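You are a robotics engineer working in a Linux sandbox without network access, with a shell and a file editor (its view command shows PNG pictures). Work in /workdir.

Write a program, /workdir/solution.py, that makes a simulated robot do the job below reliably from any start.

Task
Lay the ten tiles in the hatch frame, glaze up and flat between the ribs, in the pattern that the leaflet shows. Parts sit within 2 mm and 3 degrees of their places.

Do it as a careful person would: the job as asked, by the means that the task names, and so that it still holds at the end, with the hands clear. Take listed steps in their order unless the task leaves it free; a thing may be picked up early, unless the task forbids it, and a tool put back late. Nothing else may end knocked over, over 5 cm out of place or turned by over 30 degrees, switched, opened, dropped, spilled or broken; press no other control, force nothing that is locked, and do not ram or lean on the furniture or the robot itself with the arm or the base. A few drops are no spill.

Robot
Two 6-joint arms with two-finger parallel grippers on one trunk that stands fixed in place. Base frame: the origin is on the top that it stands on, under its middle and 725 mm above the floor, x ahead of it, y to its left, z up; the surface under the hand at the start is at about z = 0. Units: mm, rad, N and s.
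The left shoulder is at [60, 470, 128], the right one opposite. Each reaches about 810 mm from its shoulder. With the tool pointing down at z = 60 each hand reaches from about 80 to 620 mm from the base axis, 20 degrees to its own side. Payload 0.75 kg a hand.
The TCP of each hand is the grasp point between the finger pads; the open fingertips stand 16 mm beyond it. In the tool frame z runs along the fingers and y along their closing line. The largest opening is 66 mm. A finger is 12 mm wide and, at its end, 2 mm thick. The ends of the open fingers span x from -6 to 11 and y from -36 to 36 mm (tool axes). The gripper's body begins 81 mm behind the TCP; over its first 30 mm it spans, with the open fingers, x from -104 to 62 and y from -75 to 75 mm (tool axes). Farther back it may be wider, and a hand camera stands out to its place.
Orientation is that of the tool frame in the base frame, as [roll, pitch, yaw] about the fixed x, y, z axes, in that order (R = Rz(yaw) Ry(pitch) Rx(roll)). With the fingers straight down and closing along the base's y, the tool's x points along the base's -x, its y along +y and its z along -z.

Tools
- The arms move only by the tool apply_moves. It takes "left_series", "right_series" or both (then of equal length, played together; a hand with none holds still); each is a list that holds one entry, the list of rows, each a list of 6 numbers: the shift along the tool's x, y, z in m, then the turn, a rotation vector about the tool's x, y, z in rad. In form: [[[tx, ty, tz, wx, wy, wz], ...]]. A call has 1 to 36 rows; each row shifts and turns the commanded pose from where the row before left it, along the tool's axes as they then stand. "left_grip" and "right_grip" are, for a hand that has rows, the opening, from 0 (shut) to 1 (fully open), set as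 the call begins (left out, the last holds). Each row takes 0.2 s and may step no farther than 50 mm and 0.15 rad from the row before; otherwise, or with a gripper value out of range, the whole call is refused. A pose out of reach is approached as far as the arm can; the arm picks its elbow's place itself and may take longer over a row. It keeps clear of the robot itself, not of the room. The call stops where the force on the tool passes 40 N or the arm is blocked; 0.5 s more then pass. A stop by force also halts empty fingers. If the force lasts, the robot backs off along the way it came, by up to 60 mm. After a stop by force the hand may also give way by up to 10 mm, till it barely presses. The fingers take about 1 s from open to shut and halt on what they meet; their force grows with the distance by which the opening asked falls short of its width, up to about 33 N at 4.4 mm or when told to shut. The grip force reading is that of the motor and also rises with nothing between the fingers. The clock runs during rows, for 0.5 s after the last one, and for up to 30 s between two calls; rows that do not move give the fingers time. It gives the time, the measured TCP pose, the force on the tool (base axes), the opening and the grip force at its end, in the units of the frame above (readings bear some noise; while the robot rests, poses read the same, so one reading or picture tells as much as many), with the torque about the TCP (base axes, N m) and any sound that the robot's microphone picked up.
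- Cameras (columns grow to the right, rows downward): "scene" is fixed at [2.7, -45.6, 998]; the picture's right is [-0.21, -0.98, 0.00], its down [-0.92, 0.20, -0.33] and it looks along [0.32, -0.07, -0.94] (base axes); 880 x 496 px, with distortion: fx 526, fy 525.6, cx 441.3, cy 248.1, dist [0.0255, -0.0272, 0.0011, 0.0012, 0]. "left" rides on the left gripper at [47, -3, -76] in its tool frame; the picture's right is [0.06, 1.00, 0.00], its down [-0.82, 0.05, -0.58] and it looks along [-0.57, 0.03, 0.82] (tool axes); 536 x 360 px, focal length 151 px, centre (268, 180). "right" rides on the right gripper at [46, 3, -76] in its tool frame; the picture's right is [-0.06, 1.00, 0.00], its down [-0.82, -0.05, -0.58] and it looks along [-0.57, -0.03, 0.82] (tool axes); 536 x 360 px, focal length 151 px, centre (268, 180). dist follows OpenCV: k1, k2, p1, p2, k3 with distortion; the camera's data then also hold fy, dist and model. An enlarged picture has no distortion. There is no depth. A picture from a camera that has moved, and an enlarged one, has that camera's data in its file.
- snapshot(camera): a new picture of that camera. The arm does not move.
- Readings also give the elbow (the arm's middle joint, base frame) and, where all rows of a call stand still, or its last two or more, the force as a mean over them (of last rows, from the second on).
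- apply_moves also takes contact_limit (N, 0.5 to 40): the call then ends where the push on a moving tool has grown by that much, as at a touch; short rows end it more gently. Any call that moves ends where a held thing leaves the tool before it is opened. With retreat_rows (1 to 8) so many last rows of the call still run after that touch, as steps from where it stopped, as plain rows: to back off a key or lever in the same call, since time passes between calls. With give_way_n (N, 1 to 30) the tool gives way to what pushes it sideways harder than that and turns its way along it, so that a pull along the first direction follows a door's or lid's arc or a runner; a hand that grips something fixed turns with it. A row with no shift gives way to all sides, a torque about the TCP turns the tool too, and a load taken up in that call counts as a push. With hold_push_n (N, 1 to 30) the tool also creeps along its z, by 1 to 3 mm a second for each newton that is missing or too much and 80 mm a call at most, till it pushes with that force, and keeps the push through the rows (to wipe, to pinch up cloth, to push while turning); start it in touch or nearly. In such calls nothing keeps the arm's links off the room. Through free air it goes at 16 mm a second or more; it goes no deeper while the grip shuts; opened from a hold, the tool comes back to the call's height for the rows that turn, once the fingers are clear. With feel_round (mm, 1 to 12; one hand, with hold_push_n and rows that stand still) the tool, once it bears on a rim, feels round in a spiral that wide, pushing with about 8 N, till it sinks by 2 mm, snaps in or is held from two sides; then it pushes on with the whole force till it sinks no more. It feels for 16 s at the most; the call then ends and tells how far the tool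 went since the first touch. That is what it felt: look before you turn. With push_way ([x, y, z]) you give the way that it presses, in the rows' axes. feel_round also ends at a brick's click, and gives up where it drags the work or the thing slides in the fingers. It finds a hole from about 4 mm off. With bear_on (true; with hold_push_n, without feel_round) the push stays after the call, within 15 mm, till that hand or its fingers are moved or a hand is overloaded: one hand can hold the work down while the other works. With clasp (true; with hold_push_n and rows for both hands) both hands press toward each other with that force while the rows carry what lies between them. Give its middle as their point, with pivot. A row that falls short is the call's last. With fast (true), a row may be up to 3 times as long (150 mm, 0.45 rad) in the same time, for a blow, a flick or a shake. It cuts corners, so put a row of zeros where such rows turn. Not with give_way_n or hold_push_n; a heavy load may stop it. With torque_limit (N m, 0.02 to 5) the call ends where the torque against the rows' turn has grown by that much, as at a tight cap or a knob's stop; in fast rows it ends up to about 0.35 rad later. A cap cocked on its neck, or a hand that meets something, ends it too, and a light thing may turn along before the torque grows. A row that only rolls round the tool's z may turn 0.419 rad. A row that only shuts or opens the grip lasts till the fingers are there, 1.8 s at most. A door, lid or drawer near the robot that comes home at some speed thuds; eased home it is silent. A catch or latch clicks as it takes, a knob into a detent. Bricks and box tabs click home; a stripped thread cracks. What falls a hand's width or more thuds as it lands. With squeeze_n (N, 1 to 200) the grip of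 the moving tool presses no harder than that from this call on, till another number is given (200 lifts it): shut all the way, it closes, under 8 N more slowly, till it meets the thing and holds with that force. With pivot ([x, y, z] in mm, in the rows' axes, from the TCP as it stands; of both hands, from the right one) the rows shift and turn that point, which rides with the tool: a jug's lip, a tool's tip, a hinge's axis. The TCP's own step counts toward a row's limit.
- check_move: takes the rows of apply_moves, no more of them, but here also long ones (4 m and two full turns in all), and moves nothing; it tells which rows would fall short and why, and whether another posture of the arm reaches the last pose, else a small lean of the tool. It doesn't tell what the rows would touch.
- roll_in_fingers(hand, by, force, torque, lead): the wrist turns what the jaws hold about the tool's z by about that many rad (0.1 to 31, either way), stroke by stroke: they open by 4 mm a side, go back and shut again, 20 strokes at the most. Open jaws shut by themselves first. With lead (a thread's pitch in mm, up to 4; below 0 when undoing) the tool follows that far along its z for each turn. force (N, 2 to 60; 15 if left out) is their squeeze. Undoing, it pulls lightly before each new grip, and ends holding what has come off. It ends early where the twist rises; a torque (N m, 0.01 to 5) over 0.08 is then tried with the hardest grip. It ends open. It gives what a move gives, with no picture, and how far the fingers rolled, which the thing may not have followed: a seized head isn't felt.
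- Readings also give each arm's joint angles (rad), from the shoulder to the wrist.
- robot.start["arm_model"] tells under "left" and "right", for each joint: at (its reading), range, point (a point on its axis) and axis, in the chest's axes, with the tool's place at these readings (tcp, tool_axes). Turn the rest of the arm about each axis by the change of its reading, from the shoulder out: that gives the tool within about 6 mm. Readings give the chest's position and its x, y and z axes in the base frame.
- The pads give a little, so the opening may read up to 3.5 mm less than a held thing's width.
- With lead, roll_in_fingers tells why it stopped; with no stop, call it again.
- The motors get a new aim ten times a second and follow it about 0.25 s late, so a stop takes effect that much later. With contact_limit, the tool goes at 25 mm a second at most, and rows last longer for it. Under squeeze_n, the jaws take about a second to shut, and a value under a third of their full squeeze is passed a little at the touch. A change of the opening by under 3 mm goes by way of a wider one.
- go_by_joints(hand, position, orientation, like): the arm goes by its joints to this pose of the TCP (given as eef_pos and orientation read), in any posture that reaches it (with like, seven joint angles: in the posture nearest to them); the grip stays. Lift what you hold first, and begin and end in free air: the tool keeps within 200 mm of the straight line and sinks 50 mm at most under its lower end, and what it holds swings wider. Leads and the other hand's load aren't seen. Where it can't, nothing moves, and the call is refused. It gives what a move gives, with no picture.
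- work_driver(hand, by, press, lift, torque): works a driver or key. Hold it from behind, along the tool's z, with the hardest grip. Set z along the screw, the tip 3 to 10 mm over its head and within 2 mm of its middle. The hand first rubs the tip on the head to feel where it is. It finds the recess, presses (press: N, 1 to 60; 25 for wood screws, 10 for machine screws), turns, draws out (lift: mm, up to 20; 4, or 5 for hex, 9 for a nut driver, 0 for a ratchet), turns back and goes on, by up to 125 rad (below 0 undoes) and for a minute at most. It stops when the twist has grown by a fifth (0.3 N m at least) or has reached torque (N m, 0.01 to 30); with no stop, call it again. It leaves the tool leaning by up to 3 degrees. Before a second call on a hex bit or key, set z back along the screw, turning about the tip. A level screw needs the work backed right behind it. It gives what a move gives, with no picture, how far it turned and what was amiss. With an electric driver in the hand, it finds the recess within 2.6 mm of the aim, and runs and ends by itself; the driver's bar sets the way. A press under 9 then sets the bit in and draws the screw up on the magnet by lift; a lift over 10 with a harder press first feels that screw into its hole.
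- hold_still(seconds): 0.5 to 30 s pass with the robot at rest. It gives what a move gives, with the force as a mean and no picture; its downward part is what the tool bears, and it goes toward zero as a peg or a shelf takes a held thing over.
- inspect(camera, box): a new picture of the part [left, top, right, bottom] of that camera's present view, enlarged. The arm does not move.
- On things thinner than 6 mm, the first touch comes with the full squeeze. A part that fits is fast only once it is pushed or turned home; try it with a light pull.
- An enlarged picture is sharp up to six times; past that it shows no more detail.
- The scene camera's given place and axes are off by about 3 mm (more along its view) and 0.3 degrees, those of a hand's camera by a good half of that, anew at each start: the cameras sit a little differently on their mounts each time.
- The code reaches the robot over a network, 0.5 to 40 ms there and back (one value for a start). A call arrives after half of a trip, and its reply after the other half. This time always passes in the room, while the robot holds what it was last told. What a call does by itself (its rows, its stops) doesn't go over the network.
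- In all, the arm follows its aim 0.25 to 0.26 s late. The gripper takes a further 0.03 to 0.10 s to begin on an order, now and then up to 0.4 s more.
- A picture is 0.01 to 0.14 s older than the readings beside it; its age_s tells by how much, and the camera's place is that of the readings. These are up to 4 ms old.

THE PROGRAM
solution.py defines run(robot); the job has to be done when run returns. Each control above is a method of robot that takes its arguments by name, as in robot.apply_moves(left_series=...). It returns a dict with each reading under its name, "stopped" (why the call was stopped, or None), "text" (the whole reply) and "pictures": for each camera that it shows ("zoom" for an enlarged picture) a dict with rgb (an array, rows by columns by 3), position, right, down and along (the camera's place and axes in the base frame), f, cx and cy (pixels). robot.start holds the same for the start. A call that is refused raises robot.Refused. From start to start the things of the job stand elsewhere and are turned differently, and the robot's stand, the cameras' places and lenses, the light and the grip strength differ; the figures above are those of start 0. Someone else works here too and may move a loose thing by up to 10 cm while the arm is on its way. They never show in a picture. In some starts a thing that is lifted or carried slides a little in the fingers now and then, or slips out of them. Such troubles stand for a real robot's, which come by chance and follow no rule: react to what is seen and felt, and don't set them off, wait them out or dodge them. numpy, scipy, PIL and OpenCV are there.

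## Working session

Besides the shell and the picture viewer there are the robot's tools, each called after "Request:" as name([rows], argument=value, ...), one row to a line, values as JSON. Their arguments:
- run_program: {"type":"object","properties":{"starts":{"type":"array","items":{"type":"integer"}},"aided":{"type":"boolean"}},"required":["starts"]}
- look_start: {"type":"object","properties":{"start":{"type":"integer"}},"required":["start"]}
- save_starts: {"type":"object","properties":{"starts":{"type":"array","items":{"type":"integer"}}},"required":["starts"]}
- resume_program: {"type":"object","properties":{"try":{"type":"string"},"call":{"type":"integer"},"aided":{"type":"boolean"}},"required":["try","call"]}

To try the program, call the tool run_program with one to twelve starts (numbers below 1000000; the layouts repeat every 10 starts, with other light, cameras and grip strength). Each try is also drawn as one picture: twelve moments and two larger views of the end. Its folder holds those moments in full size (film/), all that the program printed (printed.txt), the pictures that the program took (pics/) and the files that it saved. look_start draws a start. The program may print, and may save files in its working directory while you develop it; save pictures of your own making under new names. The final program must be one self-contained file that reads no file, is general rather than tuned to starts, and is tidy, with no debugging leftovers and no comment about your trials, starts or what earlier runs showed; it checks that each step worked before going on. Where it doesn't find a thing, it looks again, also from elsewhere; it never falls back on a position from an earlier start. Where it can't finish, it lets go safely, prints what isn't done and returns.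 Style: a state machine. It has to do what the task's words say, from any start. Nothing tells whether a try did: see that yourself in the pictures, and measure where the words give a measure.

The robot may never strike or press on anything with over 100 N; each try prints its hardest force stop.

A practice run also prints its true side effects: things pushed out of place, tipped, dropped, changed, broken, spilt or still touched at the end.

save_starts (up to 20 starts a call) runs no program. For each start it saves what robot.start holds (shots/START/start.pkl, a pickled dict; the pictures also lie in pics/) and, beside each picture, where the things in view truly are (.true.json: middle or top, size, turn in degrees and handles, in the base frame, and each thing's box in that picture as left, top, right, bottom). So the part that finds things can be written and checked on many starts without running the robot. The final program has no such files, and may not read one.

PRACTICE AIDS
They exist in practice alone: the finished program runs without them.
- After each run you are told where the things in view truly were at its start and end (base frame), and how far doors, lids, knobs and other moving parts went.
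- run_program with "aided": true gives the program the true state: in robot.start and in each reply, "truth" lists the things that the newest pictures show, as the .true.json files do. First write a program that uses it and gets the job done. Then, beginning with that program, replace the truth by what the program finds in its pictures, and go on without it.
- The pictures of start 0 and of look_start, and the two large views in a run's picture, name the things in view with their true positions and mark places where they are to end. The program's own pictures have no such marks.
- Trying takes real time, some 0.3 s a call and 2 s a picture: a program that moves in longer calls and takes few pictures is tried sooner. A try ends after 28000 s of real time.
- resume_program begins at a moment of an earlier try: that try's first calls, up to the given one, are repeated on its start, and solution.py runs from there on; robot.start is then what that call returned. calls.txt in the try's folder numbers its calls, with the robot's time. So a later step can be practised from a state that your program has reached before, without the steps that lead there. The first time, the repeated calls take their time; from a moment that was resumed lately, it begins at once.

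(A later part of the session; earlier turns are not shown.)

```bash
cd /workdir && cat src/e_plan.py
```

```text
# ---------------------------------------------------------------- what lies where, and how to take it

DEPTH = 5.0  # how far the fingertips reach down a tile's side
# In the hand's axes: the gripper's outline, and the points that must keep BASE_RADIUS from the arm's base.
BODY = [(x, side * y, 97) for x, y in ((-104, 35), (-25, 75), (25, 75), (75, 25)) for side in (-1, 1)]
BULK = [(20, 75, 97), (20, -75, 97), (-28, 75, 97), (-28, -75, 97), (38, 0, 140), (-57, 0, 140)]
BASE_RADIUS = 120.0
RELAY_COST = 4.5  # of setting a tile down for a new grip or for the other arm
TURNING_LEAN = 0.55  # of the hand that takes a tile to turn it over

Tile = namedtuple("Tile", "colour place")
# The hand's pose in the tile's axes, the tile's width between the fingers, and whether it is to be turned over.
Grip = namedtuple("Grip", "hand width turning", defaults=[False])


def alike(colour, place):
    """The poses in which a tile looks the same as at `place`."""
    square = SIZES[colour][0] == SIZES[colour][1]
    return [place @ flat(0, 0, k * QUARTER) for k in range(0, 4, 1 if square else 2)]


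def grips(colour):
    for k in range(4):
        length, width = np.roll(SIZES[colour], k)
        hand = flat(0, 0, k * QUARTER, THICK - DEPTH)
        if width < OPEN:
            for pitch in (0, 0.14, -0.14, 0.3, -0.3, 0.45, -0.45):
                yield Grip(hand @ twist((0, 0, 0, 0, pitch, 0)), width)
        if 30 < width < OPEN and colour not in GLAZES:
            yield Grip(hand @ twist((min(9, 0.35 * length) - length / 2, 0, -0.5, 0, -TURNING_LEAN, 0)), width, True)


def pitch_of(grip):
    return np.arccos(min(1, grip.hand[2, 2]))


def upended(tile, grip):
    """Rolls a tile over the edge that is farthest from the fingers, as far as the hand can lean.
    Gives the tile's pose then, that edge (x points away from the fingers) and the tile's height."""
    height = sum(SIZES[tile.colour]) - grip.width
    edge = tile.place @ flat(0, 0, yaw_of(grip.hand)) @ pose((height / 2, 0, 0))
    roll = TURNING_LEAN + (0.93 if height < 30 else 1.15)
    return edge @ twist((0, 0, 0, 0, roll, 0)) @ inverse(edge) @ tile.place, level(edge), height


def footprint(colour, place, margin=0.0):
    return carry(place, along(outline(np.array(SIZES[colour]) / 2 + margin), 8)[0])


def fingertips(hand, gap):
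    return carry(hand, [(x, side * (gap / 2 + 1.5), 0) for x in (-6, 0, 6) for side in (-1, 1)])


def strain(arm, hand):
    """How awkward a pose of the hand is: by the arm's stretch, and by how near the gripper's body
    comes to the leaflet at the back, the arm's own base and the trunk."""
    q = arm.joints(hand)
    if q is None or abs(q[5]) > arm.chain.limits[5, 1] - 0.25:
        return np.inf
    read = arm.chain.forward(q)[0]
    body, bulk = carry(hand, [*BODY, WRIST])[:, :2], carry(read, BULK)[:, :2]
    excess = [(np.linalg.norm(carry(hand, WRIST) - arm.shoulder[:3, 3]) - 540) / 22,
              (BASE_RADIUS + 6 - np.linalg.norm(bulk - arm.shoulder[:2, 3], axis=1).min()) / 2,
              (body[:, 0].max() - 470) / 35,
              (150 - np.linalg.norm(body - arm.shoulder[:2, 3], axis=1).min()) / 25,
              (100 - np.linalg.norm(body, axis=1).min()) / 20,
              (14 - trunk_room(hand, read)) / 3]
    return (np.maximum(excess, 0) ** 2).sum() + 0.08 * q[5] ** 2


class World:
    """Where the frame and the tiles are believed to be."""

    def __init__(self, bases):
        self.feet = [(TRUNK, 55), *((base, 112) for base in bases)]  # the robot's own, each with its radius
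        self.frame = None
        self.loose = []  # tiles, in the base frame
        self.laid = {}  # for each filled slot, the tile's pose in the frame
        self.fallen = []  # where tiles fell or were pushed, so that they may lie any way up
        self.misleading = []  # tiles that were not there on a closer look
        self.failed_grips = []  # the arm and its hand's pose for each pick that came to nothing

    def laid_tiles(self):
        return [Tile(slot.colour, place) for slot, place in self.laid.items()]

    def lacking(self, colour):
        return sum(slot.colour == colour for slot in SLOTS if slot not in self.laid)

    def complete(self):
        return self.frame is not None and len(self.loose) + len(self.laid) >= len(SLOTS)

    def forget(self, tile):
        self.loose = [other for other in self.loose if other is not tile]

    def is_laid(self, tile):
        return self.frame is not None and any(
            colour == tile.colour and apart(self.frame @ place, tile.place) < 22
            for colour, place in self.laid_tiles())

    def others(self, tile):
        """All tiles but one, loose or laid, in the base frame."""
        return ([other for other in self.loose if other is not tile]
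                + [Tile(colour, self.frame @ place) for colour, place in self.laid_tiles()])

    def is_astray(self, tile):
        """Whether a loose tile lies on the frame or on another tile."""
        return tile.place[2, 3] > 6 or over_frame(self.frame, tile.place[:3, 3])

    def blocks(self, tile, slot):
        points = footprint(tile.colour, inverse(self.frame @ slot_pose(slot)) @ tile.place, -3)
        return self.is_astray(tile) and (np.abs(points[:, :2]) < np.array(SIZES[slot.colour]) / 2).all(1).any()

    def doubts(self, tile):
        """How often such a tile was looked for there in vain."""
        return sum(colour == tile.colour and apart(place, tile.place) < 20 for colour, place in self.misleading)

    def failures(self, place):
        return sum(apart(hand, place) < 25 for _, hand in self.failed_grips)

    def notice(self, plan, slack, trusted):
        """Takes up the loose tiles of a plan; a trusted one overrules what was known."""
        loose = [tile for tile in self.loose if tile.colour not in GLAZES]
        for colour in GLAZES:
            seen = [Tile(colour, place) for place in plan.tiles(colour, slack)]
            seen = sorted((tile for tile in seen if not self.is_laid(tile)), key=self.doubts)
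            known = [tile for tile in self.loose if tile.colour == colour]
            first, second = (seen, known) if trusted else (known, seen)
            for tile in first:
                second.sort(key=lambda other: -apart(other.place, tile.place))
                if second and apart(second[-1].place, tile.place) < (30 if trusted else 70):
                    second.pop()
            loose += (first + second)[:self.lacking(colour)]
        self.loose = loose

    def from_fall(self, tile):
        """The distance of a tile from the nearest place where one of its kind fell."""
        return min((apart(place, tile.place) for colour, place in self.fallen
                    if glaze_name(colour) == glaze_name(tile.colour)), default=np.inf)

    def may_be_upset(self, tile):
        return self.from_fall(tile) < 150

    def guess(self, plans, colour):
        """Tiles that some plans may show besides those known, the likeliest first, short of those that misled."""
        glaze, known, scored = glaze_name(colour), self.others(None), []
        for plan in plans:
            scored += [(Tile(glaze, place), score) for place, score in plan.guesses(glaze, known)]
            upset = [(Tile(glaze + " back", place), score) for place, score in plan.guesses(glaze + " back", known)]
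            upset += [(Tile(glaze, place @ flat(0, 0, QUARTER)), 0.3) for place, _ in plan.standing(glaze)]
            scored += [(tile, score) for tile, score in upset if self.may_be_upset(tile)]
        scored.sort(key=lambda entry: self.doubts(entry[0]) + min(self.from_fall(entry[0]) / 100, 2.5) - entry[1])
        return [tile for tile, _ in scored
                if self.doubts(tile) < 2 and all(apart(tile.place, foot) > radius for foot, radius in self.feet)]

    def room(self, points, without=None):
        """For each point, the distance to the nearest thing that stands higher than it."""
        boxes = [(place, np.array(SIZES[colour]) / 2, place[2, 3] + THICK) for colour, place in self.others(without)]
        boxes += [(self.frame, OUTER, RIDGE), (self.frame @ pose((0, OUTER[1], 0)), (25, 18), RIDGE)]
        room = np.full(points.shape[:-1], np.inf)
        for place, half, top in boxes:
            beyond = np.maximum(np.abs(carry(inverse(place), points)[..., :2]) - half, 0)
            room = np.minimum(room, np.where(points[..., 2] < top, np.linalg.norm(beyond, axis=-1), np.inf))
        return room

    def finger_room(self, tile, grip):
        return self.room(fingertips(tile.place @ grip.hand, grip.width), tile).min()

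    def pick_cost(self, arm, tile, grip):
        hand, crowding = tile.place @ grip.hand, max(0, 14 - self.finger_room(tile, grip)) / 2.5
        failures = sum(failed is arm and apart(tried, hand) < 25 and tried[:3, 0] @ hand[:3, 0] > 0.97
                       for failed, tried in self.failed_grips)
        lean = self.turning_cost(arm, tile, grip) if grip.turning else 45 * pitch_of(grip)
        return strain(arm, arm.leaning(raised(hand, 12))) + crowding ** 2 + lean + 6 * failures

    def turning_cost(self, arm, tile, grip):
        """Of standing a tile on end where it lies; it needs room to fall, and the leaning gripper needs room too."""
        stood, edge, height = upended(tile, grip)
        hand, ahead = stood @ grip.hand, pose(edge[:3, 0] * (height + THICK)) @ tile.place
        room = self.room(np.vstack([footprint(tile.colour, ahead), carry(raised(hand, -12), BODY)]), tile).min()
        folded = min(apart(T @ grip.hand @ pose(WRIST), arm.shoulder) for T in (tile.place, stood))
        cramped = (max(0, 25 - room) / 4) ** 2 + (max(0, 260 - folded) / 25) ** 2
        return np.inf if self.is_astray(tile) else strain(arm, raised(hand, 30)) + cramped

    def beside_tiles(self, hand, width):
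        """Whether the fingers, holding a tile in its slot, come down on a neighbour."""
        return self.room(fingertips(level(hand, RIM), width + 6)).min() < 2

    def best_goal(self, arm, slot, grip):
        """The cost and the pose in the frame of the best way round to lay a tile so gripped."""
        options = []
        for goal in alike(slot.colour, slot_pose(slot)):
            hand = goal @ grip.hand
            outlook = np.abs(carry(hand, (60, 0, 0))[:2]) - INNER
            cost = (strain(arm, raised(self.frame @ hand, 20)) + max(0, outlook.max() + 20) / 25
                    + self.beside_tiles(self.frame @ hand, grip.width))
            options.append((cost, goal))
        return min(options, key=lambda option: option[0])

    def best_pick(self, arms, slot):
        """The arm, tile and grip that best fill or clear a slot, and whether that arm lays the tile."""
        tiles = [tile for tile in self.loose if tile.colour not in GLAZES or self.blocks(tile, slot)]
        tiles = tiles or [tile for tile in self.loose if tile.colour == slot.colour]
        laying = {arm: [self.best_goal(arm, slot, grip)[0] for grip in grips(slot.colour)] for arm in arms}
        least, best, relay = np.inf, None, RELAY_COST + min(map(min, laying.values()))
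        for arm, tile in product(arms, tiles):
            for k, grip in enumerate(grips(tile.colour)):
                direct = laying[arm][k] if tile.colour == slot.colour and pitch_of(grip) < 0.2 else np.inf
                cost = (self.pick_cost(arm, tile, grip) + min(direct, relay) + 8 * self.doubts(tile)
                        - 80 * self.is_astray(tile) - 12 * grip.turning)
                if cost < least:
                    least, best = cost, (arm, tile, grip, direct <= relay)
        return best

    def free_place(self, arm, taker, colour, grip):
        """A free place on the table where `arm` can set a tile down and `taker` can pick it up."""
        ring = footprint(colour, np.eye(4))
        places = [flat(x, y, yaw) for x in range(130, 440, 15) for y in range(-240, 241, 15)
                  for yaw in np.arange(6) * np.pi / 6]
        places = [place for place in places if max(apart(place, a.shoulder) for a in (arm, taker)) < 590]
        room = self.room(np.array([carry(place, ring) for place in places])).min(1)
        crowding = (np.maximum(0, 40 - room) / 9) ** 2
        rough = [max(0, max(apart(place, a.shoulder) for a in (arm, taker)) - 500) / 25
                 + max(0, 190 - place[0, 3]) / 30 for place in places] + crowding
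        least, best = np.inf, None
        for k in np.argsort(rough)[:25]:
            taking = min(self.pick_cost(taker, Tile(colour, places[k]), option)
                         for option in grips(colour) if option.turning or colour in GLAZES and pitch_of(option) < 0.1)
            for place in alike(colour, places[k]):
                cost = crowding[k] + taking + strain(arm, raised(place @ grip.hand, 20))
                if cost < least and room[k] > 8:
                    least, best = cost, place
        return best
```

```bash
cd /workdir && sed -n 1,330p src/f_job.py
```

```text
# ---------------------------------------------------------------- the state machine

ATTEMPTS = 16  # picks and searches for one slot
SETBACKS = 3  # failed tries to lower a held tile, before it is set down and picked anew
FALSE_LEADS = 3  # places in a row at which a tile was not found, before all is surveyed anew
RUBS = 6  # on a tile that doesn't lie flat
HALTS = 40
TRACKED = spread_of(0.7, 0.5, 0.003, 0.004)  # doubt in a pose that was measured a moment ago
KNOWN = spread_of(4, 0.1, 0.001, 0.02)  # in the frame's pose, on coming back to it
LANDED = spread_of(2, 2, 0.1, 0.04)  # in the pose of a tile that was let go over its slot
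SEATED = spread_of(0.35, 0.05, 0.001, 0.008)  # in that of a tile between its ribs
# Doubt in the pose of a held tile, in the hand's axes: as it was gripped, and after it has slid.
GRIPPED = np.diag([0.5, 0.3, 0.4, 0.006, 0.012, 0.008]) ** 2
SLID = np.diag([3, 0.4, 3, 0.01, 0.1, 0.01]) ** 2


def offset(colour, place, goal):
    """How far a tile's corners are from where they should be: sideways, lowest and highest."""
    points = corners(np.array(SIZES[colour]) / 2)
    shifts = carry(inverse(goal) @ place, points) - points
    return np.abs(shifts[:, :2]).max(), shifts[:, 2].min(), shifts[:, 2].max()


def between_fingers(picture, colour):
    """The picture for a tile between the fingers: its edge shows against them, unless it is black."""
    picture = copy(picture)
    picture.hidden = picture.hidden & (colour == "black")
    return picture


def without_tile(picture, colour, T, margin):
    picture = copy(picture)
    picture.hidden = picture.hidden | cover(picture, [(colour, T)], margin)
    return picture


def vantage(arm, point, height, swings=(0.5, -0.5, 1.0, -1.0)):
    """A pose from which the hand's camera looks down at a point."""
    yaw = np.arctan2(*(point[:2, 3] - arm.shoulder[:2, 3])[::-1])
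    views = [arm.within_reach(flat(*point[:2, 3], yaw + swing, height) @ pose((-35, 0, 0))) for swing in swings]
    return min(views, key=lambda view: strain(arm, view))


def slant_views(arm, place):
    """A cost and two poses from which the camera looks across a tile from opposite corners."""
    pairs = []
    for yaw in np.arange(0.5, 4) * QUARTER + yaw_of(place):
        wanted = [flat(*place[:2, 3], yaw, TRAVEL) @ pose((-28, side, 0)) for side in (-55, 55)]
        views = [arm.within_reach(view) for view in wanted]
        cost = sum(strain(arm, view) + apart(view, wish) / 2 for view, wish in zip(views, wanted))
        pairs.append((cost + abs(wrapped(yaw - yaw_of(arm.hand()))), views))
    return min(pairs, key=lambda pair: pair[0])


class Job:
    """Each state is a method that does one step, checks it and returns the next state."""

    def __init__(self, robot):
        self.robot, self.arms = robot, [Arm(robot, "left"), Arm(robot, "right")]
        self.world = World([arm.shoulder for arm in self.arms])
        self.arm, self.parked, self.calibrated = self.arms[0], set(), set()
        self.attempts, self.rubs = dict.fromkeys(SLOTS, 0), dict.fromkeys(SLOTS, 0)
        self.halts, self.setbacks, self.false_leads, self.reviewed = 0, 0, 0, False
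        self.unchecked = set()  # filled slots that are to be looked at
        self.seated = set()  # those whose tiles were seen to lie flat
        self.missed = set()  # those at which the frame was not found on coming back
        self.slot = self.tile = self.tile_spread = self.grip = self.direct = None
        self.goal = self.landed = None  # in the frame: where the tile should lie, and where it does
        self.held = self.gripped = None  # the held tile's pose in the hand's axes: now, and at first
        self.standing = None  # of a tile on end: the foot of its glaze, with x toward its back, and its height

    def run(self):
        state = self.survey
        while state is not None:
            try:
                state = state()
            except Exception as reason:  # a halt, a refused call or a failed computation
                print(f"{state.__name__} was interrupted: {reason}")
                self.halts += 1
                state = self.recover if self.halts < HALTS else self.finish if self.halts < HALTS + 3 else None
        missing = [f"{slot.colour} at ({slot.x}, {slot.y})" for slot in SLOTS if slot not in self.seated]
        print("Not done: no tile was seen seated for " + ", ".join(missing) if missing else "All ten tiles are laid.")

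    # ---- arms

    def other(self):
        return self.arms[1 - self.arms.index(self.arm)]

    def park(self, arm):
        if arm not in self.parked:
            height = 220 if self.held is None or arm is not self.arm else TRAVEL
            arm.travel(flat(300, 1.1 * arm.shoulder[1, 3], np.pi, height))
            self.parked.add(arm)

    def take_turn(self, arm):
        self.arm = arm
        self.park(self.other())
        self.parked.discard(arm)

    def is_holding(self):
        return abs(self.arm.gap - self.grip.width) < 5

    def put_down(self, place):
        """Lowers the tile till the table holds it up, and lets go."""
        arm = self.arm
        arm.go(raised(place, 8) @ inverse(self.held), 70)
        for height in (-3, -6, -9, -12):
            target = raised(place, height) @ inverse(self.held)
            arm.go(target, 20, touching=True)
            if arm.error(target)[2] < -3.5:
                break
        self.held = None
        arm.grip(self.grip.width + 14)
        arm.rise(max(TRAVEL, arm.hand()[2, 3] + 25))

    def poking(self, point):
        """A handy pose in which the shut fingertips touch a point from above."""
        arm, yaw = self.arm, yaw_of(self.arm.hand())
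        hands = [arm.leaning(flat(*point[:2], yaw + k * QUARTER / 2, point[2])) for k in range(-3, 4)]
        return min(hands, key=lambda hand: strain(arm, raised(hand, 10)) + abs(wrapped(yaw_of(hand) - yaw)))

    # ---- looking

    def scene_plan(self):
        picture = Picture(self.robot.snapshot(camera="scene")["pictures"]["scene"])
        return Plan(picture, picture.place, self.world.frame)

    def plan_round(self, picture, place):
        x, y, z = place[:3, 3]
        return Plan(picture, self.arm.camera(), self.world.frame, (x - 200, x + 200, y - 200, y + 200), 1.5, z + THICK)

    def search(self, found):
        """Looks over the table with the hands' cameras, till found(plan) is true."""
        for x, y in ((380, 450), (400, 170), (220, 130), (220, -130), (400, -170), (380, -450)):
            self.take_turn(self.arms[y < 0] if self.held is None else self.arm)
            self.arm.travel(vantage(self.arm, flat(x, y, 0), 170 if self.held is None else 70))
            self.arm.find_fingers()
            if found(Plan(self.arm.look(None), self.arm.camera(), self.world.frame)):
                return

    def sight_frame(self, picture, doubt=KNOWN):
        """Measures the frame where it is known within `doubt`, and learns the arm's errors from it.
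        Gives the fit, or None."""
        arm, world = self.arm, self.world
        start, laid = inverse(arm.camera()) @ world.frame, world.laid_tiles()
        spread = arm.calibration.doubt(arm.q, world.frame) + doubt
        fit = fit_frame(picture, start, spread, laid)
        for seed in range(3):
            if sound(fit, 0.85, 40):
                break
            swept = sweep_frame(picture, start, spread, seed)
            fit = max(fit, fit_frame(picture, swept, spread_of(4, 3, 0.02, 0.02), laid), key=merit)
        if not sound(fit, 0.66, 30):
            return None
        arm.calibration.learn(arm.q, arm.mount @ fit.pose, level(world.frame), fit.spread + doubt)
        world.frame = arm.camera() @ fit.pose
        return fit

    def track_frame(self, picture, way):
        """Measures the frame again after the hand has gone a short way. Gives the fit, or None."""
        arm, world = self.arm, self.world
        start, spread = inverse(arm.camera()) @ world.frame, TRACKED * (1 + way / 60) ** 2
        fit = fit_frame(picture, start, spread, world.laid_tiles(), (9, 4, 3))
        if not sound(fit, 0.6, 18):
            return self.sight_frame(picture)
        world.frame = arm.camera() @ fit.pose
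        return fit

    def track_held(self, picture):
        """Measures how the tile sits in the fingers, and hides it from the rest of the picture.
        False if it isn't seen there, or has slid and is too narrow to be measured anew.
        A gleam can feign either, so after a setback it takes clearer signs."""
        arm, colour = self.arm, self.tile.colour
        if not self.is_holding():
            return False
        start, axes = inverse(arm.mount) @ self.gripped, adjoint(pose(rotation=self.gripped[:3, :3]))
        tight, loose, narrow = axes @ GRIPPED @ axes.T, axes @ SLID @ axes.T, SIZES[colour][1] < 30
        firm = fit_tile(between_fingers(picture, colour), colour, start, tight, (5, 3))
        slid = fit_tile(between_fingers(picture, colour), colour, start, loose, (16, 4, 3))
        has_slid = (merit(slid) - merit(firm) > (6 + 5 * self.setbacks if narrow else -1)
                    and surprise(slid.pose, start, tight + slid.spread) > 14)
        fit = slid if has_slid else firm
        if not sound(fit, 0.35 - 0.1 * self.setbacks, 4):
            return False
        self.held = arm.mount @ fit.pose
        picture.hidden |= cover(picture, [(colour, fit.pose)], 1.0)
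        return not (has_slid and narrow)

    def find_tile(self, picture, plan, colour):
        """The fit of the wanted tile in a picture, given the face that is up, and whether it lies on the table."""
        arm, world, expected, options = self.arm, self.world, self.tile.place, []
        guesses = [place for place, _ in plan.guesses(colour, world.others(self.tile))]
        for place in sorted(guesses, key=lambda guess: apart(guess, expected))[:2] + [expected]:
            place = max(alike(colour, place), key=lambda option: option[:3, 0] @ expected[:3, 0])
            doubt = arm.calibration.doubt(arm.q, place) + spread_of(4, 0.1, 0.001, 0.08)
            ray = arm.camera()[:3, 3] - carry(place, (0, 0, THICK))
            crowded = world.room(footprint(colour, level(place)), self.tile).min() < 6
            for height in (0, 5, 12, 19) if crowded or world.doubts(self.tile) or world.failures(place) > 1 else (0,):
                start = pose(ray * (height - place[2, 3]) / ray[2]) @ level(place, place[2, 3])
                spread = doubt + spread_of(2, 4, 0.15, 0) * (height > 0)
                fit = fit_tile(picture, colour, inverse(arm.camera()) @ start, spread, (16, 6, 3))
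                seen = arm.camera() @ fit.pose
                if not sound(fit, 0.58, 12) or not plan.shows(colour, seen) or world.is_laid(Tile(colour, seen)):
                    continue
                on_table = height == 0 and world.room(level(seen)[:3, 3], self.tile) > 5
                if on_table and sound(fit, 0.9, 20):
                    return fit, True
                options.append((fit.agree / fit.seen + 0.002 * fit.agree + 0.12 * on_table, fit, on_table))
        return max(options, key=lambda option: option[0])[1:] if options else (None, False)

    def find_standing(self, picture, again):
        """Whether the wanted tile stands on a long side; only `again` where it was pushed before."""
        glaze, (x, y) = glaze_name(self.tile.colour), self.tile.place[:2, 3]
        floor, height = FLOOR * self.world.is_astray(self.tile), SIZES[glaze][1]
        plan = Plan(picture, self.arm.camera(), None, (x - 90, x + 90, y - 90, y + 90), 0.6, floor + height)
        for place, stripe in plan.standing(glaze):
            if stripe > 0.6 and (again or self.standing is None or apart(self.standing[0], place) > 12):
                self.standing = place @ pose((-0.7 * THICK, 0, floor)), height
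                return True
        return False

    def track_tile(self):
        arm, (colour, place) = self.arm, self.tile
        fit = fit_tile(between_fingers(arm.look(), colour), colour, inverse(arm.camera()) @ place,
                       self.tile_spread + spread_of(1.5, 0.5, 0.004, 0.015))
        if sound(fit, 0.45, 7):
            self.update_tile(arm.camera() @ fit.pose, fit.spread)
        return sound(fit, 0.45, 7)

    def look_at_slot(self):
        frame = self.world.frame
        return self.arm.look_toward(frame[:3, 3], carry(frame @ self.goal, box_points(self.slot.colour)))

    def measure_laid(self):
        """Looks at the slot's tile from two sides. Gives its pose in the frame, that pose's
        covariance, and in how many of the pictures it was seen. An empty slot has the outline of
        a black tile, so that must be dark from one side at least."""
        arm, world, colour = self.arm, self.world, self.slot.colour
        place, spread, sights, present = self.goal, LANDED, 0, colour != "black"
        for view in slant_views(arm, world.frame @ self.goal)[1]:
            way = apart(view, arm.hand())
            arm.go(view, 120, OPEN)
            picture = self.look_at_slot()
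            rest = without_tile(picture, colour, inverse(arm.camera()) @ world.frame @ place, 2.5)
            frame = self.track_frame(rest, way)
            if frame is None:
                continue
            both = spread + 4 * adjoint(place) @ frame.spread @ adjoint(place).T + spread_of(0.15, 0.15, 0.002, 0.002)
            fit = fit_tile(picture, colour, frame.pose @ place, both)
            present = present or is_dark(picture, fit.pose)
            if sound(fit, 0.56, 10):
                gain = spread @ np.linalg.inv(both)
                place = place @ twist(gain @ twist_of(inverse(frame.pose @ place) @ fit.pose))
                spread, sights = spread - gain @ (both - fit.spread) @ gain.T, sights + 1
        return place, spread, sights if present else 0

    # ---- keeping account

    def update_tile(self, place, spread=None, colour=None):
        self.world.forget(self.tile)
        self.tile, self.tile_spread = Tile(colour or self.tile.colour, place), spread
        self.world.loose.append(self.tile)

    def count_as_laid(self):
        self.world.forget(self.tile)
        self.world.laid[self.slot] = self.goal
        self.unchecked.add(self.slot)

    def can_be_rubbed_in(self):
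        """Whether the tile lies so near its slot that a rub is better than a new grip."""
        world, (colour, place) = self.world, self.tile
        if colour != self.slot.colour:
            return False
        self.landed = inverse(world.frame) @ place
        self.goal = min(alike(colour, slot_pose(self.slot)), key=lambda goal: offset(colour, self.landed, goal)[0])
        limit = 12 if self.rubs[self.slot] <= world.failures(place) else 3.5
        return offset(colour, self.landed, self.goal)[0] < limit

    # ---- states

    def survey(self):
        """Both hands stand back for the scene camera; what it misses, the hands look for."""
        world = self.world
        for arm in sorted(self.arms, key=lambda arm: apart(arm.hand(), arm.shoulder)):
            arm.find_fingers()
            self.park(arm)
        plans, before = [self.scene_plan()], world.frame
        world.frame, world.loose = plans[0].frame(), []
        world.notice(plans[0], 1.0, trusted=True)

        def found(plan):
            plans.append(plan)
            world.frame = plan.frame() if world.frame is None else world.frame
            world.notice(plan, 1.7, trusted=False)
            return world.complete()

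        if not world.complete():
            self.search(found)
        world.frame = before if world.frame is None else world.frame
        if world.frame is None:
            return self.finish
        for colour in GLAZES:
            for _ in range(world.lacking(colour) - sum(tile.colour.startswith(colour) for tile in world.loose)):
                world.loose += world.guess(plans, colour)[:1]
        return self.calibrate

    def calibrate(self):
        """Each hand takes a close look at the frame once, which shows how its readings are off."""
        for arm in sorted(self.arms, key=lambda arm: -apart(arm.shoulder, self.world.frame)):
            if arm not in self.calibrated:
                self.take_turn(arm)
                arm.travel(vantage(arm, self.world.frame, 110))
                self.sight_frame(arm.look(), spread_of(6, 0.1, 0.001, 0.025))
                self.calibrated.add(arm)
        return self.choose

    def choose(self):
        """Takes the next slot in the leaflet's order, and picks arm, tile and grip for it."""
        if self.unchecked:
            return self.revisit
        waiting = [slot for slot in SLOTS if slot not in self.world.laid and self.attempts[slot] < ATTEMPTS]
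        if not waiting:
            return self.review
        self.slot = waiting[0]
        self.attempts[self.slot] += 1
        best = self.world.best_pick(self.arms, self.slot)
        if best is None:
            self.attempts[self.slot] += 3
```

```bash
cd /workdir && sed -n 331,640p src/f_job.py
```

```text
            return self.survey
        arm, self.tile, self.grip, self.direct = best
        self.take_turn(arm)
        return self.approach

    def approach(self):
        """Hovers by the tile and finds it with the hand's camera."""
        arm, world, (colour, expected) = self.arm, self.world, self.tile
        hand, behind = expected @ self.grip.hand, pose((-8 if SIZES[colour][0] > OPEN else -22, 0, 0))
        world.failed_grips.append((arm, hand))  # till the tile is found
        arm.travel(raised(hand, 35) if self.grip.turning else level(hand, TRAVEL + expected[2, 3]) @ behind, OPEN)
        arm.find_fingers()
        picture = arm.look()
        plan = self.plan_round(picture, expected)
        glaze, upset = glaze_name(colour), colour not in GLAZES or world.may_be_upset(self.tile)
        for colour in (glaze + " back", glaze) if upset else (glaze,):
            fit, on_table = self.find_tile(picture, plan, colour)
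            if fit is not None:
                break
        if upset and (fit is None or not sound(fit, 0.8, 20)) and self.find_standing(picture, fit is None):
            return self.topple
        if fit is None:
            world.misleading.append(self.tile)
            self.false_leads += 1
            return self.seek_tile if self.false_leads % FALSE_LEADS else self.survey
        world.failed_grips.pop()
        seen = arm.camera() @ fit.pose
        moved = (colour != self.tile.colour or apart(seen, expected) > 30
                 or abs(wrapped(yaw_of(seen) - yaw_of(expected))) > 0.25)
        if on_table:
            doubt = spread_of(60, 0.1, 0.001, 0.5) if moved else spread_of(9, 0.1, 0.001, 0.05)
            arm.calibration.learn(arm.q, arm.mount @ fit.pose, level(seen if moved else expected), fit.spread + doubt)
        on_frame = not on_table and self.sight_frame(without_tile(picture, colour, fit.pose, 2.5))
        self.update_tile(arm.camera() @ fit.pose, fit.spread, colour)
        if on_frame and self.can_be_rubbed_in():
            self.count_as_laid()
            return self.rub_in
        moved |= abs(self.tile.place[2, 3] - expected[2, 3]) > 6
        return self.choose if moved or np.isinf(world.pick_cost(arm, self.tile, self.grip)) else self.grasp

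    def seek_tile(self):
        """The tile was moved or has fallen: looks round from higher up."""
        arm, world, (colour, place) = self.arm, self.world, self.tile
        world.forget(self.tile)
        for swings in ((0.5, -0.5), (2.1, -2.1)):
            arm.travel(vantage(arm, place, 150, swings), OPEN)
            found = world.guess([self.plan_round(arm.look(None), level(place, 4))], colour)
            if found:
                world.loose.append(found[0])
                return self.choose
        return self.survey

    def grasp(self):
        """Lowers the open fingers round the tile, shuts them and lifts it. Where they were held up
        before, the tile may lie on something unseen, and a shallower grip will do."""
        arm, grip, world = self.arm, self.grip, self.world
        opening = grip.width + 2 * np.clip(world.finger_room(self.tile, grip) - 4, 2.5, 7.5)
        slack, shallower = min(1.5, (opening - grip.width) / 5), np.clip(world.failures(self.tile.place) - 1, 0, 4)

        def target(height):
            return arm.leaning(raised(self.tile.place @ grip.hand, height))

        def lower(height, leeway):
            arm.go(target(height), 70 if height else 30, opening)
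            for _ in range(4):
                if not self.track_tile():
                    return False
                if arm.is_at(target(height), slack, leeway, 0.025, 0.02):
                    return True
                if not arm.settle(target(height), 0.8 * slack, 0.8 * leeway, 0.02, 0.015, tries=4) and not height:
                    break
            return arm.is_at(target(height), 2 * slack, 2 * leeway + shallower, 0.05, 0.05)

        world.failed_grips.append((arm, target(0)))
        if lower(14, 2.5) and lower(0, 0.7):
            arm.grip(0)
            if self.is_holding():
                world.failed_grips.pop()
                held = inverse(arm.hand()) @ self.tile.place
                squared = turn(np.cross(held[:3, :3] @ grip.hand[:3, 1], (0, 1, 0))) @ held[:3, :3]
                self.held = self.gripped = pose(held[:3, 3] * (1, 0, 1), squared)
                self.setbacks = self.false_leads = 0
                world.forget(self.tile)
                arm.rise(TRAVEL + self.tile.place[2, 3] / 2)
                return self.turn_over if grip.turning else self.carry_over if self.direct else self.set_down
            world.fallen.append(self.tile)
            arm.grip(opening)
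        arm.rise(TRAVEL)
        return self.choose

    def turn_over(self):
        """Stands a tile that lay on its face on end, by swinging the hand from one lean to the other."""
        stood, *self.standing = upended(Tile(self.tile.colour, level(self.tile.place)), self.grip)
        self.arm.go(raised(stood, 30) @ inverse(self.held), 60)
        if not self.is_holding():
            return self.recover
        self.put_down(stood)
        return self.topple

    def topple(self):
        """Pushes a standing tile over onto its back. The fingers rise with its edge, or it would only slide."""
        arm, (foot, height) = self.arm, self.standing
        hand = self.poking(carry(foot, (-17, 0, height - (9 if foot[2, 3] > 4 else 14))))
        arm.rise(foot[2, 3] + height + 20)
        arm.go(raised(hand, 32), 80, 0)
        arm.go(hand, 40)
        arm.settle(hand, 3.0, 1.5, 0.05, 0.2, tries=3)
        arm.go(pose(44 * foot[:3, 0] + 17 * UP) @ hand, 40, touching=True)
        self.update_tile(level(foot @ pose((THICK + height / 2, 0, 0))))
        self.world.fallen.append(self.tile)
        arm.rise(TRAVEL)
        return self.seek_tile

    def set_down(self):
        """Sets the tile on the table where the other arm can take it, or where it can be turned over."""
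        arm, world, colour = self.arm, self.world, self.tile.colour
        if self.setbacks > SETBACKS + 1:
            return self.let_go
        self.parked.discard(arm)
        grip = Grip(inverse(self.held), self.grip.width)
        takers = (self.other(), arm) if colour in GLAZES else (arm, self.other())
        places = (world.free_place(arm, taker, colour, grip) for taker in takers)
        place = next((place for place in places if place is not None), level(self.tile.place))
        arm.travel(raised(place, 10) @ inverse(self.held))
        self.track_held(arm.look())
        if not self.is_holding():
            return self.recover
        self.put_down(place)
        self.update_tile(place)
        return self.choose

    def let_go(self):
        """Where the hand gets nowhere with its tile, it sets it gently on whatever lies below."""
        place = level(self.arm.hand() @ self.held)
        if self.world.room(footprint(self.tile.colour, place)).min() < 3:
            place = raised(place, FLOOR + THICK)
        self.put_down(place)
        self.update_tile(place)
        return self.choose

    def carry_over(self):
        """Brings the tile over its slot and finds the frame from there; after a setback, from
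        higher up and nearer the frame's middle."""
        arm, world = self.arm, self.world
        self.parked.discard(arm)
        cost, self.goal = world.best_goal(arm, self.slot, Grip(inverse(self.held), self.grip.width))
        if np.isinf(cost):
            return self.set_down
        aside = pose(self.setbacks * np.r_[-0.3 * self.goal[:2, 3], 12])
        arm.travel(world.frame @ aside @ raised(self.goal, 40) @ inverse(self.held))
        picture = arm.look()
        if not self.track_held(picture):
            return self.recover
        return self.lay if self.sight_frame(picture) else self.seek_frame

    def seek_frame(self):
        """The frame is not seen under the hand: steps aside and looks for it."""
        world = self.world

        def found(plan):
            frame = plan.frame()
            world.frame = world.frame if frame is None else frame
            return frame is not None

        self.park(self.arm)
        if not found(self.scene_plan()):
            self.search(found)
        return self.set_back

    def lay(self):
        """Lowers the tile in two stages, squaring it to the slot in each, and lets go just over the ribs."""
        arm, world, colour = self.arm, self.world, self.tile.colour
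        hand, lowest = self.goal @ inverse(self.held), RIDGE - FLOOR + 0.6
        if world.beside_tiles(world.frame @ hand, self.grip.width):
            lowest = max(lowest, FLOOR + THICK + 1.0 - fingertips(hand, self.grip.width)[:, 2].min())

        def target(height):
            return world.frame @ raised(self.goal, height) @ inverse(self.held)

        for height, sideways, leeway in ((15, 1.4, 2.0), (lowest, 0.6, 1.2)):
            way, free = np.linalg.norm(arm.error(target(height))[:3]), True
            arm.go(target(height), 60 if height > 12 else 25)
            for lenience in np.linspace(1, 2, 7):
                picture = arm.look()
                if not self.track_held(picture):
                    return self.recover
                if not self.track_frame(picture, way):
                    return self.set_back
                off, low, high = offset(colour, inverse(world.frame) @ arm.hand() @ self.held, self.goal)
                between_ribs, above = off < 2.5 and high < 2.4, (low + high) / 2 - height
                if between_ribs or off < lenience * sideways and above < lenience * leeway:
                    break
                if height < 12 and (off > 4 or not free) or lenience == 2:
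                    return self.set_back
                way, free = 0, arm.settle(target(height), 0.65 * sideways, leeway, tries=4)
        self.held, self.rubs[self.slot] = None, 0
        self.count_as_laid()
        arm.grip(self.grip.width + 7)
        return self.check

    def set_back(self):
        """The tile didn't get to its slot: starts over, or sets it down and checks those that are laid."""
        self.setbacks += 1
        self.arm.rise(TRAVEL)
        if self.setbacks < SETBACKS:
            return self.carry_over
        self.attempts[self.slot] += 2
        self.unchecked = set(self.world.laid)
        return self.set_down

    def check(self):
        """Judges whether the tile lies flat between its ribs. One that rides on a rib stands
        2 to 4 mm high there; each rub makes that less likely, so the bounds grow with the rubs.
        A black tile merges with its dark joints and is hard to judge, so it is always rubbed once."""
        world, slot = self.world, self.slot
        self.arm.rise(TRAVEL - 5)
        self.landed, spread, sights = self.measure_laid()
        (off, _, high), trust = offset(slot.colour, self.landed, self.goal), min(self.rubs[slot], 3)
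        highest = 1.0 + 0.5 * trust if slot.colour != "black" else 1.5 + 0.5 * trust if trust else -np.inf
        self.seated.discard(slot)
        if sights >= (2 if trust < 2 else 1) and high < highest and off < 1.3 + 0.3 * trust:
            error = twist_of(inverse(self.goal) @ self.landed)
            world.laid[slot] = self.goal @ twist(SEATED @ np.linalg.solve(spread + SEATED, error))
            self.seated.add(slot)
            if world.loose:
                world.notice(self.scene_plan(), 1.0, trusted=True)
        elif self.rubs[slot] < RUBS and sights == 2 and off < 3.5 and high < 7:
            return self.rub_in
        elif self.rubs[slot] < RUBS and self.attempts[slot] < ATTEMPTS:
            world.loose.append(Tile(slot.colour, world.frame @ world.laid.pop(slot)))
            world.fallen.append(world.loose[-1])
        self.unchecked.discard(slot)
        return self.choose

    def rub_in(self):
        """Presses on a tile that rides on a rib and rubs it toward its place, till it drops in."""
        arm, frame = self.arm, self.world.frame
        self.rubs[self.slot] += 1
        top = carry(frame @ self.landed, (0, 0, THICK))
        hand = self.poking(top)
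        arm.go(arm.within_reach(raised(hand, 20)), 120, 0)
        arm.go(raised(hand, 5), 40)
        arm.settle(raised(hand, 5), 2.0, 2.0, 0.05, 0.2, tries=3)
        back = (frame @ self.goal - frame @ self.landed)[:2, 3]
        angles = np.arctan2(back[1], back[0]) + np.arange(17) * np.pi / 4
        sizes = np.linspace(1, 0.3, len(angles)) * min(9, 4.5 + 1.5 * self.rubs[self.slot])
        depth = min(4.5, 3 + top[2] - carry(frame @ self.goal, (0, 0, THICK))[2])
        arm.rub(raised(hand, -depth), [*(back + sizes[:, None] * np.c_[np.cos(angles), np.sin(angles)]), back])
        arm.go(raised(hand, 12), 60, touching=True)
        return self.check

    def revisit(self):
        """Goes back to a laid tile for a check; where the frame isn't seen, it is first looked for."""
        self.slot = min(self.unchecked, key=SLOTS.index)
        self.goal = slot_pose(self.slot)
        place = self.world.frame @ self.goal
        self.take_turn(min(self.arms, key=lambda arm: slant_views(arm, place)[0] + 2 * (arm is not self.arm)))
        self.arm.travel(slant_views(self.arm, place)[1][0], OPEN)
        if self.sight_frame(self.look_at_slot()) or self.slot in self.missed:
            return self.check
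        self.missed.add(self.slot)
        return self.survey

    def recover(self):
        """After a stop or a lost tile: goes on with what the fingers still hold, else looks for it."""
        arm, was_held = self.arm, self.held
        self.parked.clear()
        arm.play([arm.command] * 6)
        if was_held is not None and self.is_holding():
            arm.rise(TRAVEL)
            if self.direct and self.track_held(arm.look()):
                return self.set_back
            self.setbacks += 1
            return self.set_down
        self.held = None
        if was_held is not None:
            self.update_tile(level(arm.hand() @ was_held))
            self.world.fallen.append(self.tile)
        arm.rise(TRAVEL)
        arm.grip(OPEN)
        return self.survey if was_held is None else self.seek_tile

    def review(self):
        """Once at the end: checks every tile again, and gives each empty slot more tries."""
        if self.reviewed:
            return self.finish
        self.reviewed, self.unchecked = True, set(self.world.laid)
        self.attempts = dict.fromkeys(SLOTS, ATTEMPTS // 2)
        self.rubs = {slot: min(rubs + 1, 3) for slot, rubs in self.rubs.items()}
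        return self.choose

    def finish(self):
        """Sets down what is still held, and takes the hands away."""
        if self.held is not None and self.is_holding():
            self.let_go()
        self.held = None
        for arm in self.arms:
            self.park(arm)
        return None


def run(robot):
    Job(robot).run()
```

```bash
cd /workdir && ls runs | tail -15 && cat dev/verify020.py | head -60 && cat dev/foot.py && cat dev/ends.py
```

```text
025_start139
025_start2310
025_start74
026_start125
026_start128
026_start130
026_start131
026_start133
026_start134
026_start136
026_start139
026_start2310
026_start61
026_start62
026_start68
import numpy as np
E={
100:[(295,-190,-89),(340,-241,-89),(234,-140,-88),(263,-269,-178),(311,-112,1),(286,-165,1),(287,-216,-89),(235,-204,1),(325,-164,-89),(236,-230,-179),(351,-162,-88)],
101:[(279,-131,-94),(319,-187,-94),(223,-75,-94),(303,-55,-5),(239,-206,175),(273,-105,-5),(269,-157,-94),(218,-139,-5),(312,-107,86),(216,-165,175),(337,-110,85)],
102:[(314,-113,-101),(348,-171,-101),(265,-50,79),(345,-39,-11),(266,-183,169),(310,-86,-11),(301,-136,169),(252,-114,-11),(349,-93,79),(248,-139,169),(375,-97,79)],
103:[(288,-178,-110),(249,-108,70),(311,-241,-110),(331,-110,160),(229,-239,160),(288,-151,-20),(271,-199,-20),(226,-169,-20),(325,-164,-110),(218,-193,-20),(350,-172,70)],
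104:[(356,75,-124),(363,8,-124),(336,152,-124),(284,30,-34),(415,129,-34),(364,101,-34),(335,59,146),(299,99,145),(285,76,146),(396,79,-124),(418,65,-124)],
105:[(305,-190,-94),(345,-245,-94),(248,-133,-94),(265,-265,176),(328,-113,-4),(298,-164,-4),(295,-215,-94),(243,-198,-4),(242,-224,-4),(337,-167,-94),(363,-168,86)],
106:[(329,67,-102),(360,7,78),(281,130,78),(279,-2,-12),(362,139,168),(326,94,-103),(315,43,167),(390,81,-102),(262,41,-12),(364,85,78),(267,67,-12)],
107:[(323,-73,-87),(369,-122,-87),(259,-24,93),(293,-152,3),(336,6,3),(313,-48,3),(316,-99,-177),(263,-90,3),(351,-46,-87),(265,-115,3),(378,-44,-87)],
108:[(350,-146,-98),(297,-87,82),(386,-203,82),(306,-219,-8),(378,-71,-7),(345,-120,-8),(338,-170,-98),(288,-150,-8),(383,-125,-97),(285,-177,173),(410,-128,82)],
109:[(336,-118,-91),(378,-171,88),(277,-64,-91),(355,-40,-2),(299,-195,179),(328,-92,-2),(327,-144,178),(276,-129,178),(366,-92,-91),(274,-155,179),(393,-94,89)],
112:[(315,-111,-101),(348,-170,-101),(265,-49,79),(347,-38,-11),(266,-182,169),(311,-84,-11),(301,-135,169),(253,-112,-11),(349,-91,79),(249,-138,169),(375,-96,79)],
115:[(305,-189,-94),(345,-244,-94),(249,-133,-94),(265,-265,175),(328,-113,-4),(299,-163,-95),(295,-215,-94),(243,-198,-4),(242,-224,-4),(337,-165,-94),(363,-167,86)]}
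S=[("yellow",26,0,0),("blue",-26,0,0),("black",-26,65,0),("red",-26,39,0),("red",39,-52,90),("black",13,-52,90),("teal",52,52,0),("teal",-52,-52,0),("cream",-78,26,90),("cream",78,-26,90)]
for s,e in E.items():
    a=np.radians(e[0][2]); R=np.array([[np.cos(a),-np.sin(a)],[np.sin(a),np.cos(a)]]); c=np.array(e[0][:2])-8.5*R[:,1]
    d=[];an=[];names=[];used=set()
    for t in e[1:]:
        p=R.T@(np.array(t[:2])-c); k=min(range(10),key=lambda k:np.hypot(*(p-S[k][1:3]))); used.add(k)
        per=90 if k<2 else 180
        d.append(np.hypot(*(p-S[k][1:3]))); an.append(abs((t[2]-e[0][2]-S[k][3]+per/2)%per-per/2)); names.append(S[k][0])
    print(s,len(used),'max off %.1f mm'%max(d),'max turn %.0f'%max(an),np.round(d,1),' '.join(names))

# ======== development logging
import pickle,time,traceback
np.set_printoptions(precision=1, suppress=True, linewidth=200)
FITS=[]; DRIVES=[]; NOW={'call':0,'clock':0,'truth':None,'job':None,'state':''}; OUT=open('log.txt','w'); DEG=np.r_[1,1,1,57.3,57.3,57.3]
def say(*a): print('%4d %5.0f'%(NOW['call'],NOW['clock']),*a,file=OUT,flush=True)
class Proxy:
    def __init__(s,r): s.r=r; s.start=r.start; s.Refused=r.Refused
    def __getattr__(s,n):
        f=getattr(s.r,n)
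        def g(**k):
            NOW['call']+=1; r=f(**k); NOW['clock']=r.get('clock',NOW['clock'])
            for h in('left','right'): NOW['force_'+h]=r.get(h+'_force',NOW.get('force_'+h))
            if r.get('truth'): NOW['truth']=r['truth']
            for p in r.get('pictures',{}).values(): p['call']=NOW['call']
            if r.get('stopped'): say('  STOPPED',r['stopped'])
            for l in r.get('text','').split('\n'):
                if 'sound' in l or 'heard' in l or 'short' in l: say('  TEXT',l[:300])
            return r
        return g
_pi=Picture.__init__
def pi(s,d): _pi(s,d); s.call=d.get('call',0)
Picture.__init__=pi
def wrapfit(name):
    f=globals()[name]
    def g(picture,*a):
        r=f(picture,*a); start=a[1] if name=='fit_tile' else a[0] if name=='fit_frame' else inverse(a[0])
        FITS.append(dict(name=name,call=picture.call,state=NOW['state'],hidden=np.packbits(picture.hidden),args=[[tuple(t) for t in x] if isinstance(x,list) else x for x in a],fit=tuple(r),slot=SLOTS.index(NOW['job'].slot) if NOW['job'].slot else -1,mount=NOW['job'].arm.mount,camera=NOW['job'].arm.camera(),truth=NOW['truth'],q=NOW['job'].arm.q,arm=NOW['job'].arm.name))
        say('   ',name[4:],'%d/%d'%(r.agree,r.seen),'moved',twist_of(inverse(start)@r.pose)*DEG); return r
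    globals()[name]=g
for n in ('fit_tile','fit_frame','fit_fingers'): wrapfit(n)
_offset=offset
def offset(c,p,g):
    r=_offset(c,p,g)
    if NOW['state']!='check': say('   offset %.2f %.1f %.1f'%r,twist_of(inverse(g)@p)*DEG)
    return r
_surprise=surprise
def surprise(T,E,S):
    r=_surprise(T,E,S)
    if r>10: say('   surprise %.1f'%r,twist_of(inverse(E)@T)*DEG,'sd',np.sqrt(np.diag(S))*DEG)
    return r
def true_tile(job):
    if not NOW['truth']: return ''
    T=NOW['truth']; T=T['things'] if isinstance(T,dict) else T
    F=[t for t in T if 'frame' in t['name']]; tiles=[t for t in T if 'tile' in t['name']]
    if not F or not tiles: return ''
    F=flat(*F[0]['centre'][:2],np.radians(F[0]['yaw']))@pose((0,-8.5,0))
    if F[:3,0]@job.world.frame[:3,0]<0: F=F@pose((0,8.5,0))@flat(0,0,np.pi)@pose((0,-8.5,0))
    G=F@slot_pose(job.slot); t=min(tiles,key=lambda t:apart(pose(t['centre']),G))
    return 'TRUE %s tilt %s z %s at %s'%(job.slot.colour,t['tilt'],t['foot_top_z'],carry(inverse(G),t['centre'])[:2])
_drive=Arm.drive
def drive(self,q,*a,**k):
    q0=self.q.copy(); tr=self.friction.state.copy(); _drive(self,q,*a,**k); DRIVES.append((NOW['call'],NOW['state'],self.name,q0,q,self.q.copy(),tr))
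    A,B,C=(self.chain.forward(x)[0] for x in (q,self.q,q0)); say('      drive',self.name[0],A[:3,3]-C[:3,3],'miss',B[:3,3]-A[:3,3],'at',self.hand()[:3,3],'gap',self.gap)
Arm.drive=drive
_rub=Arm.rub
def rub(self,target,strokes):
    _rub(self,target,strokes); say('      rubbed: hand-target',-self.error(target)[:3],'force',NOW.get('force_'+self.name))
Arm.rub=rub
_settle=Arm.settle
def settle(self,target,*a,**k):
    e=self.error(target); r=_settle(self,target,*a,**k); say('     settle' if r else '     BLOCKED',e*DEG,'->',self.error(target)*DEG); return r
Arm.settle=settle
_ml=Job.measure_laid
def measure_laid(self):
    r=_ml(self); say('   verdict %d %.1f %.1f %.1f'%(r[2],*_offset(self.slot.colour,r[0],self.goal))); return r
Job.measure_laid=measure_laid
def wrapstate(n):
    f=getattr(Job,n)
    def g(self):
        NOW['job']=self; NOW['state']=n; extra=''
        if n=='approach': extra='%s %s <%s> %s r=%.0f direct=%s width %s grip %s'%(self.slot,self.arm.name,self.tile.colour,self.tile.place[:3,3],apart(self.tile.place,self.arm.shoulder),self.direct,self.grip.width,twist_of(self.grip.hand)*DEG)
        if n in('carry_over','set_down','lay'): extra='hand in tile %s gap %.1f'%(twist_of(inverse(self.held))*DEG,self.arm.gap)
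        if n=='topple': extra='foot %s height %s'%(twist_of(self.standing[0])*DEG,self.standing[1])
        if n in('topple','approach','grasp') and NOW['truth']: extra+=' ODD %s'%[(t['name'][:6],t['centre'],t['yaw'],t['tilt']) for t in (NOW['truth']['things'] if isinstance(NOW['truth'],dict) else NOW['truth']) if t['tilt']>3 and 'tile' in t['name']]
        if n in('calibrate',): extra='loose %d frame %s'%(len(self.world.loose),twist_of(self.world.frame)*DEG)
        say(n.upper(),extra)
        try: r=f(self)
        except Halted: raise
        except Exception: say('EXCEPTION',traceback.format_exc()); print(traceback.format_exc()[-500:]); raise
        if n=='revisit': say('   REVISITED',self.slot.colour,self.slot.x,self.slot.y,self.arm.name)
        if n=='check': say('  ',true_tile(self),'rubs',self.rubs[self.slot],'->',r.__name__,'SEATED' if self.slot in self.seated else 'NO')
        return r
    g.__name__=n; setattr(Job,n,g)
for n in 'seek_tile survey calibrate choose approach grasp set_down carry_over seek_frame lay set_back check revisit recover review finish rub_in turn_over topple let_go'.split():
    if hasattr(Job,n): wrapstate(n)
def run(robot):
    t0=time.time()
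    try: Job(Proxy(robot)).run()
    except Exception: say(traceback.format_exc()); print(traceback.format_exc()[-600:])
    finally: pickle.dump((FITS,DRIVES),open('log.pkl','wb')); say('real %.0f cpu %.0f'%(time.time()-t0,time.process_time()))
from replay import *
# ends.py RUNPREFIX: the leaflet and the finished frame of each try
ims=[]
for r in sorted(glob.glob('/workdir/runs/%s*'%sys.argv[1])):
    f=sorted(glob.glob(r+'/pics/*_scene.png'),key=lambda f:int(os.path.basename(f).split('_')[0]))[1]
    d=json.load(open(f[:-3]+'json')); d['rgb']=cv2.imread(f)[...,::-1]; p=Picture(d); F=Plan(p,p.place).frame()
    im=cv2.imread(f); white=cv2.morphologyEx((im.min(2)>185).astype(np.uint8),cv2.MORPH_CLOSE,np.ones((9,9)))
    u=p.project(inverse(p.place),[(660,F[1,3]-70,133)])[0].astype(int); x=int(np.clip(u[0]-130,0,620)); y=int(np.clip(u[1]-125,0,246))
    a=cv2.resize(im[y:y+250,x:x+260],None,fx=1.6,fy=1.6,interpolation=cv2.INTER_CUBIC)
    e=cv2.imread(sorted(glob.glob(r+'/film/*'))[-1]); v=p.project(inverse(p.place),[F[:3,3]])[0]*640/880+(0,19.5); x,y=(v-60).astype(int)
    b=cv2.resize(e[y:y+120,x:x+120],(240,240),interpolation=cv2.INTER_CUBIC); b=cv2.copyMakeBorder(b,80,80,0,0,0)
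    im=np.hstack([a,b]); cv2.putText(im,r[14:],(420,20),0,.6,(255,255,255)); ims.append(im)
cv2.imwrite('/workdir/v/a.png',grid(ims,3))
```

```bash
cd /workdir && python3 dev/story.py 026_start136 2>&1 | tail -60 | cut -c1-220
```

```text
== 026_start136 spoil@0 survey@0 spoil@10
11 37s black(-26,65): Ar49 g turn_over@21 topple@26 seek_tile@30 Ar^49 g blocked@40 turn_over@42 topple@47 seek_tile@51 Al23 g c lay(4) [1.2/0.7?] rub [0.5/0.3] spoil@91
91 174s red(-26,39): Al49 g blocked@99 spoil@100 Ar49 g turn_over@115 seek_tile@120 Al49 g c lay(3) [0.8/-0.0] spoil@151
152 273s red(39,-52): Ar49 topple@154 seek_tile@158 spoil@160 Ar49 g turn_over@171 seek_tile@176 Ar23 topple@180 seek_tile@184 Ar23 g c lay(3) [0.7/0.2] spoil@210
210 365s black(13,-52): Ar49 g topple@226 recover@226 survey@228 Ar49 seek_tile@248 Ar49 seek_tile@255 survey@260 Al49 Al49 Al49(9) g c lay blocked@307(3) set_back@308 c lay blocked@317(3) set_back@318 c lay blocked@327(
565 1279s cream(-78,26): Al g turn_over@582 topple@587 seek_tile@594 Al^ g turn_over@608 topple@613 seek_tile@619 Al g c lay(3) [0.6/0.4] spoil@657
658 1434s blue(-26,0): Ar g turn_over@668 topple@673 seek_tile@676 Ar^ g turn_over@688 topple@693 seek_tile@697 Ar g down STOP@708:slip recover@708 seek_tile@711 Ar Ar g down Al g c lay(5) [0.3/-0.2]
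 786 1652 real 2150 cpu 132
```

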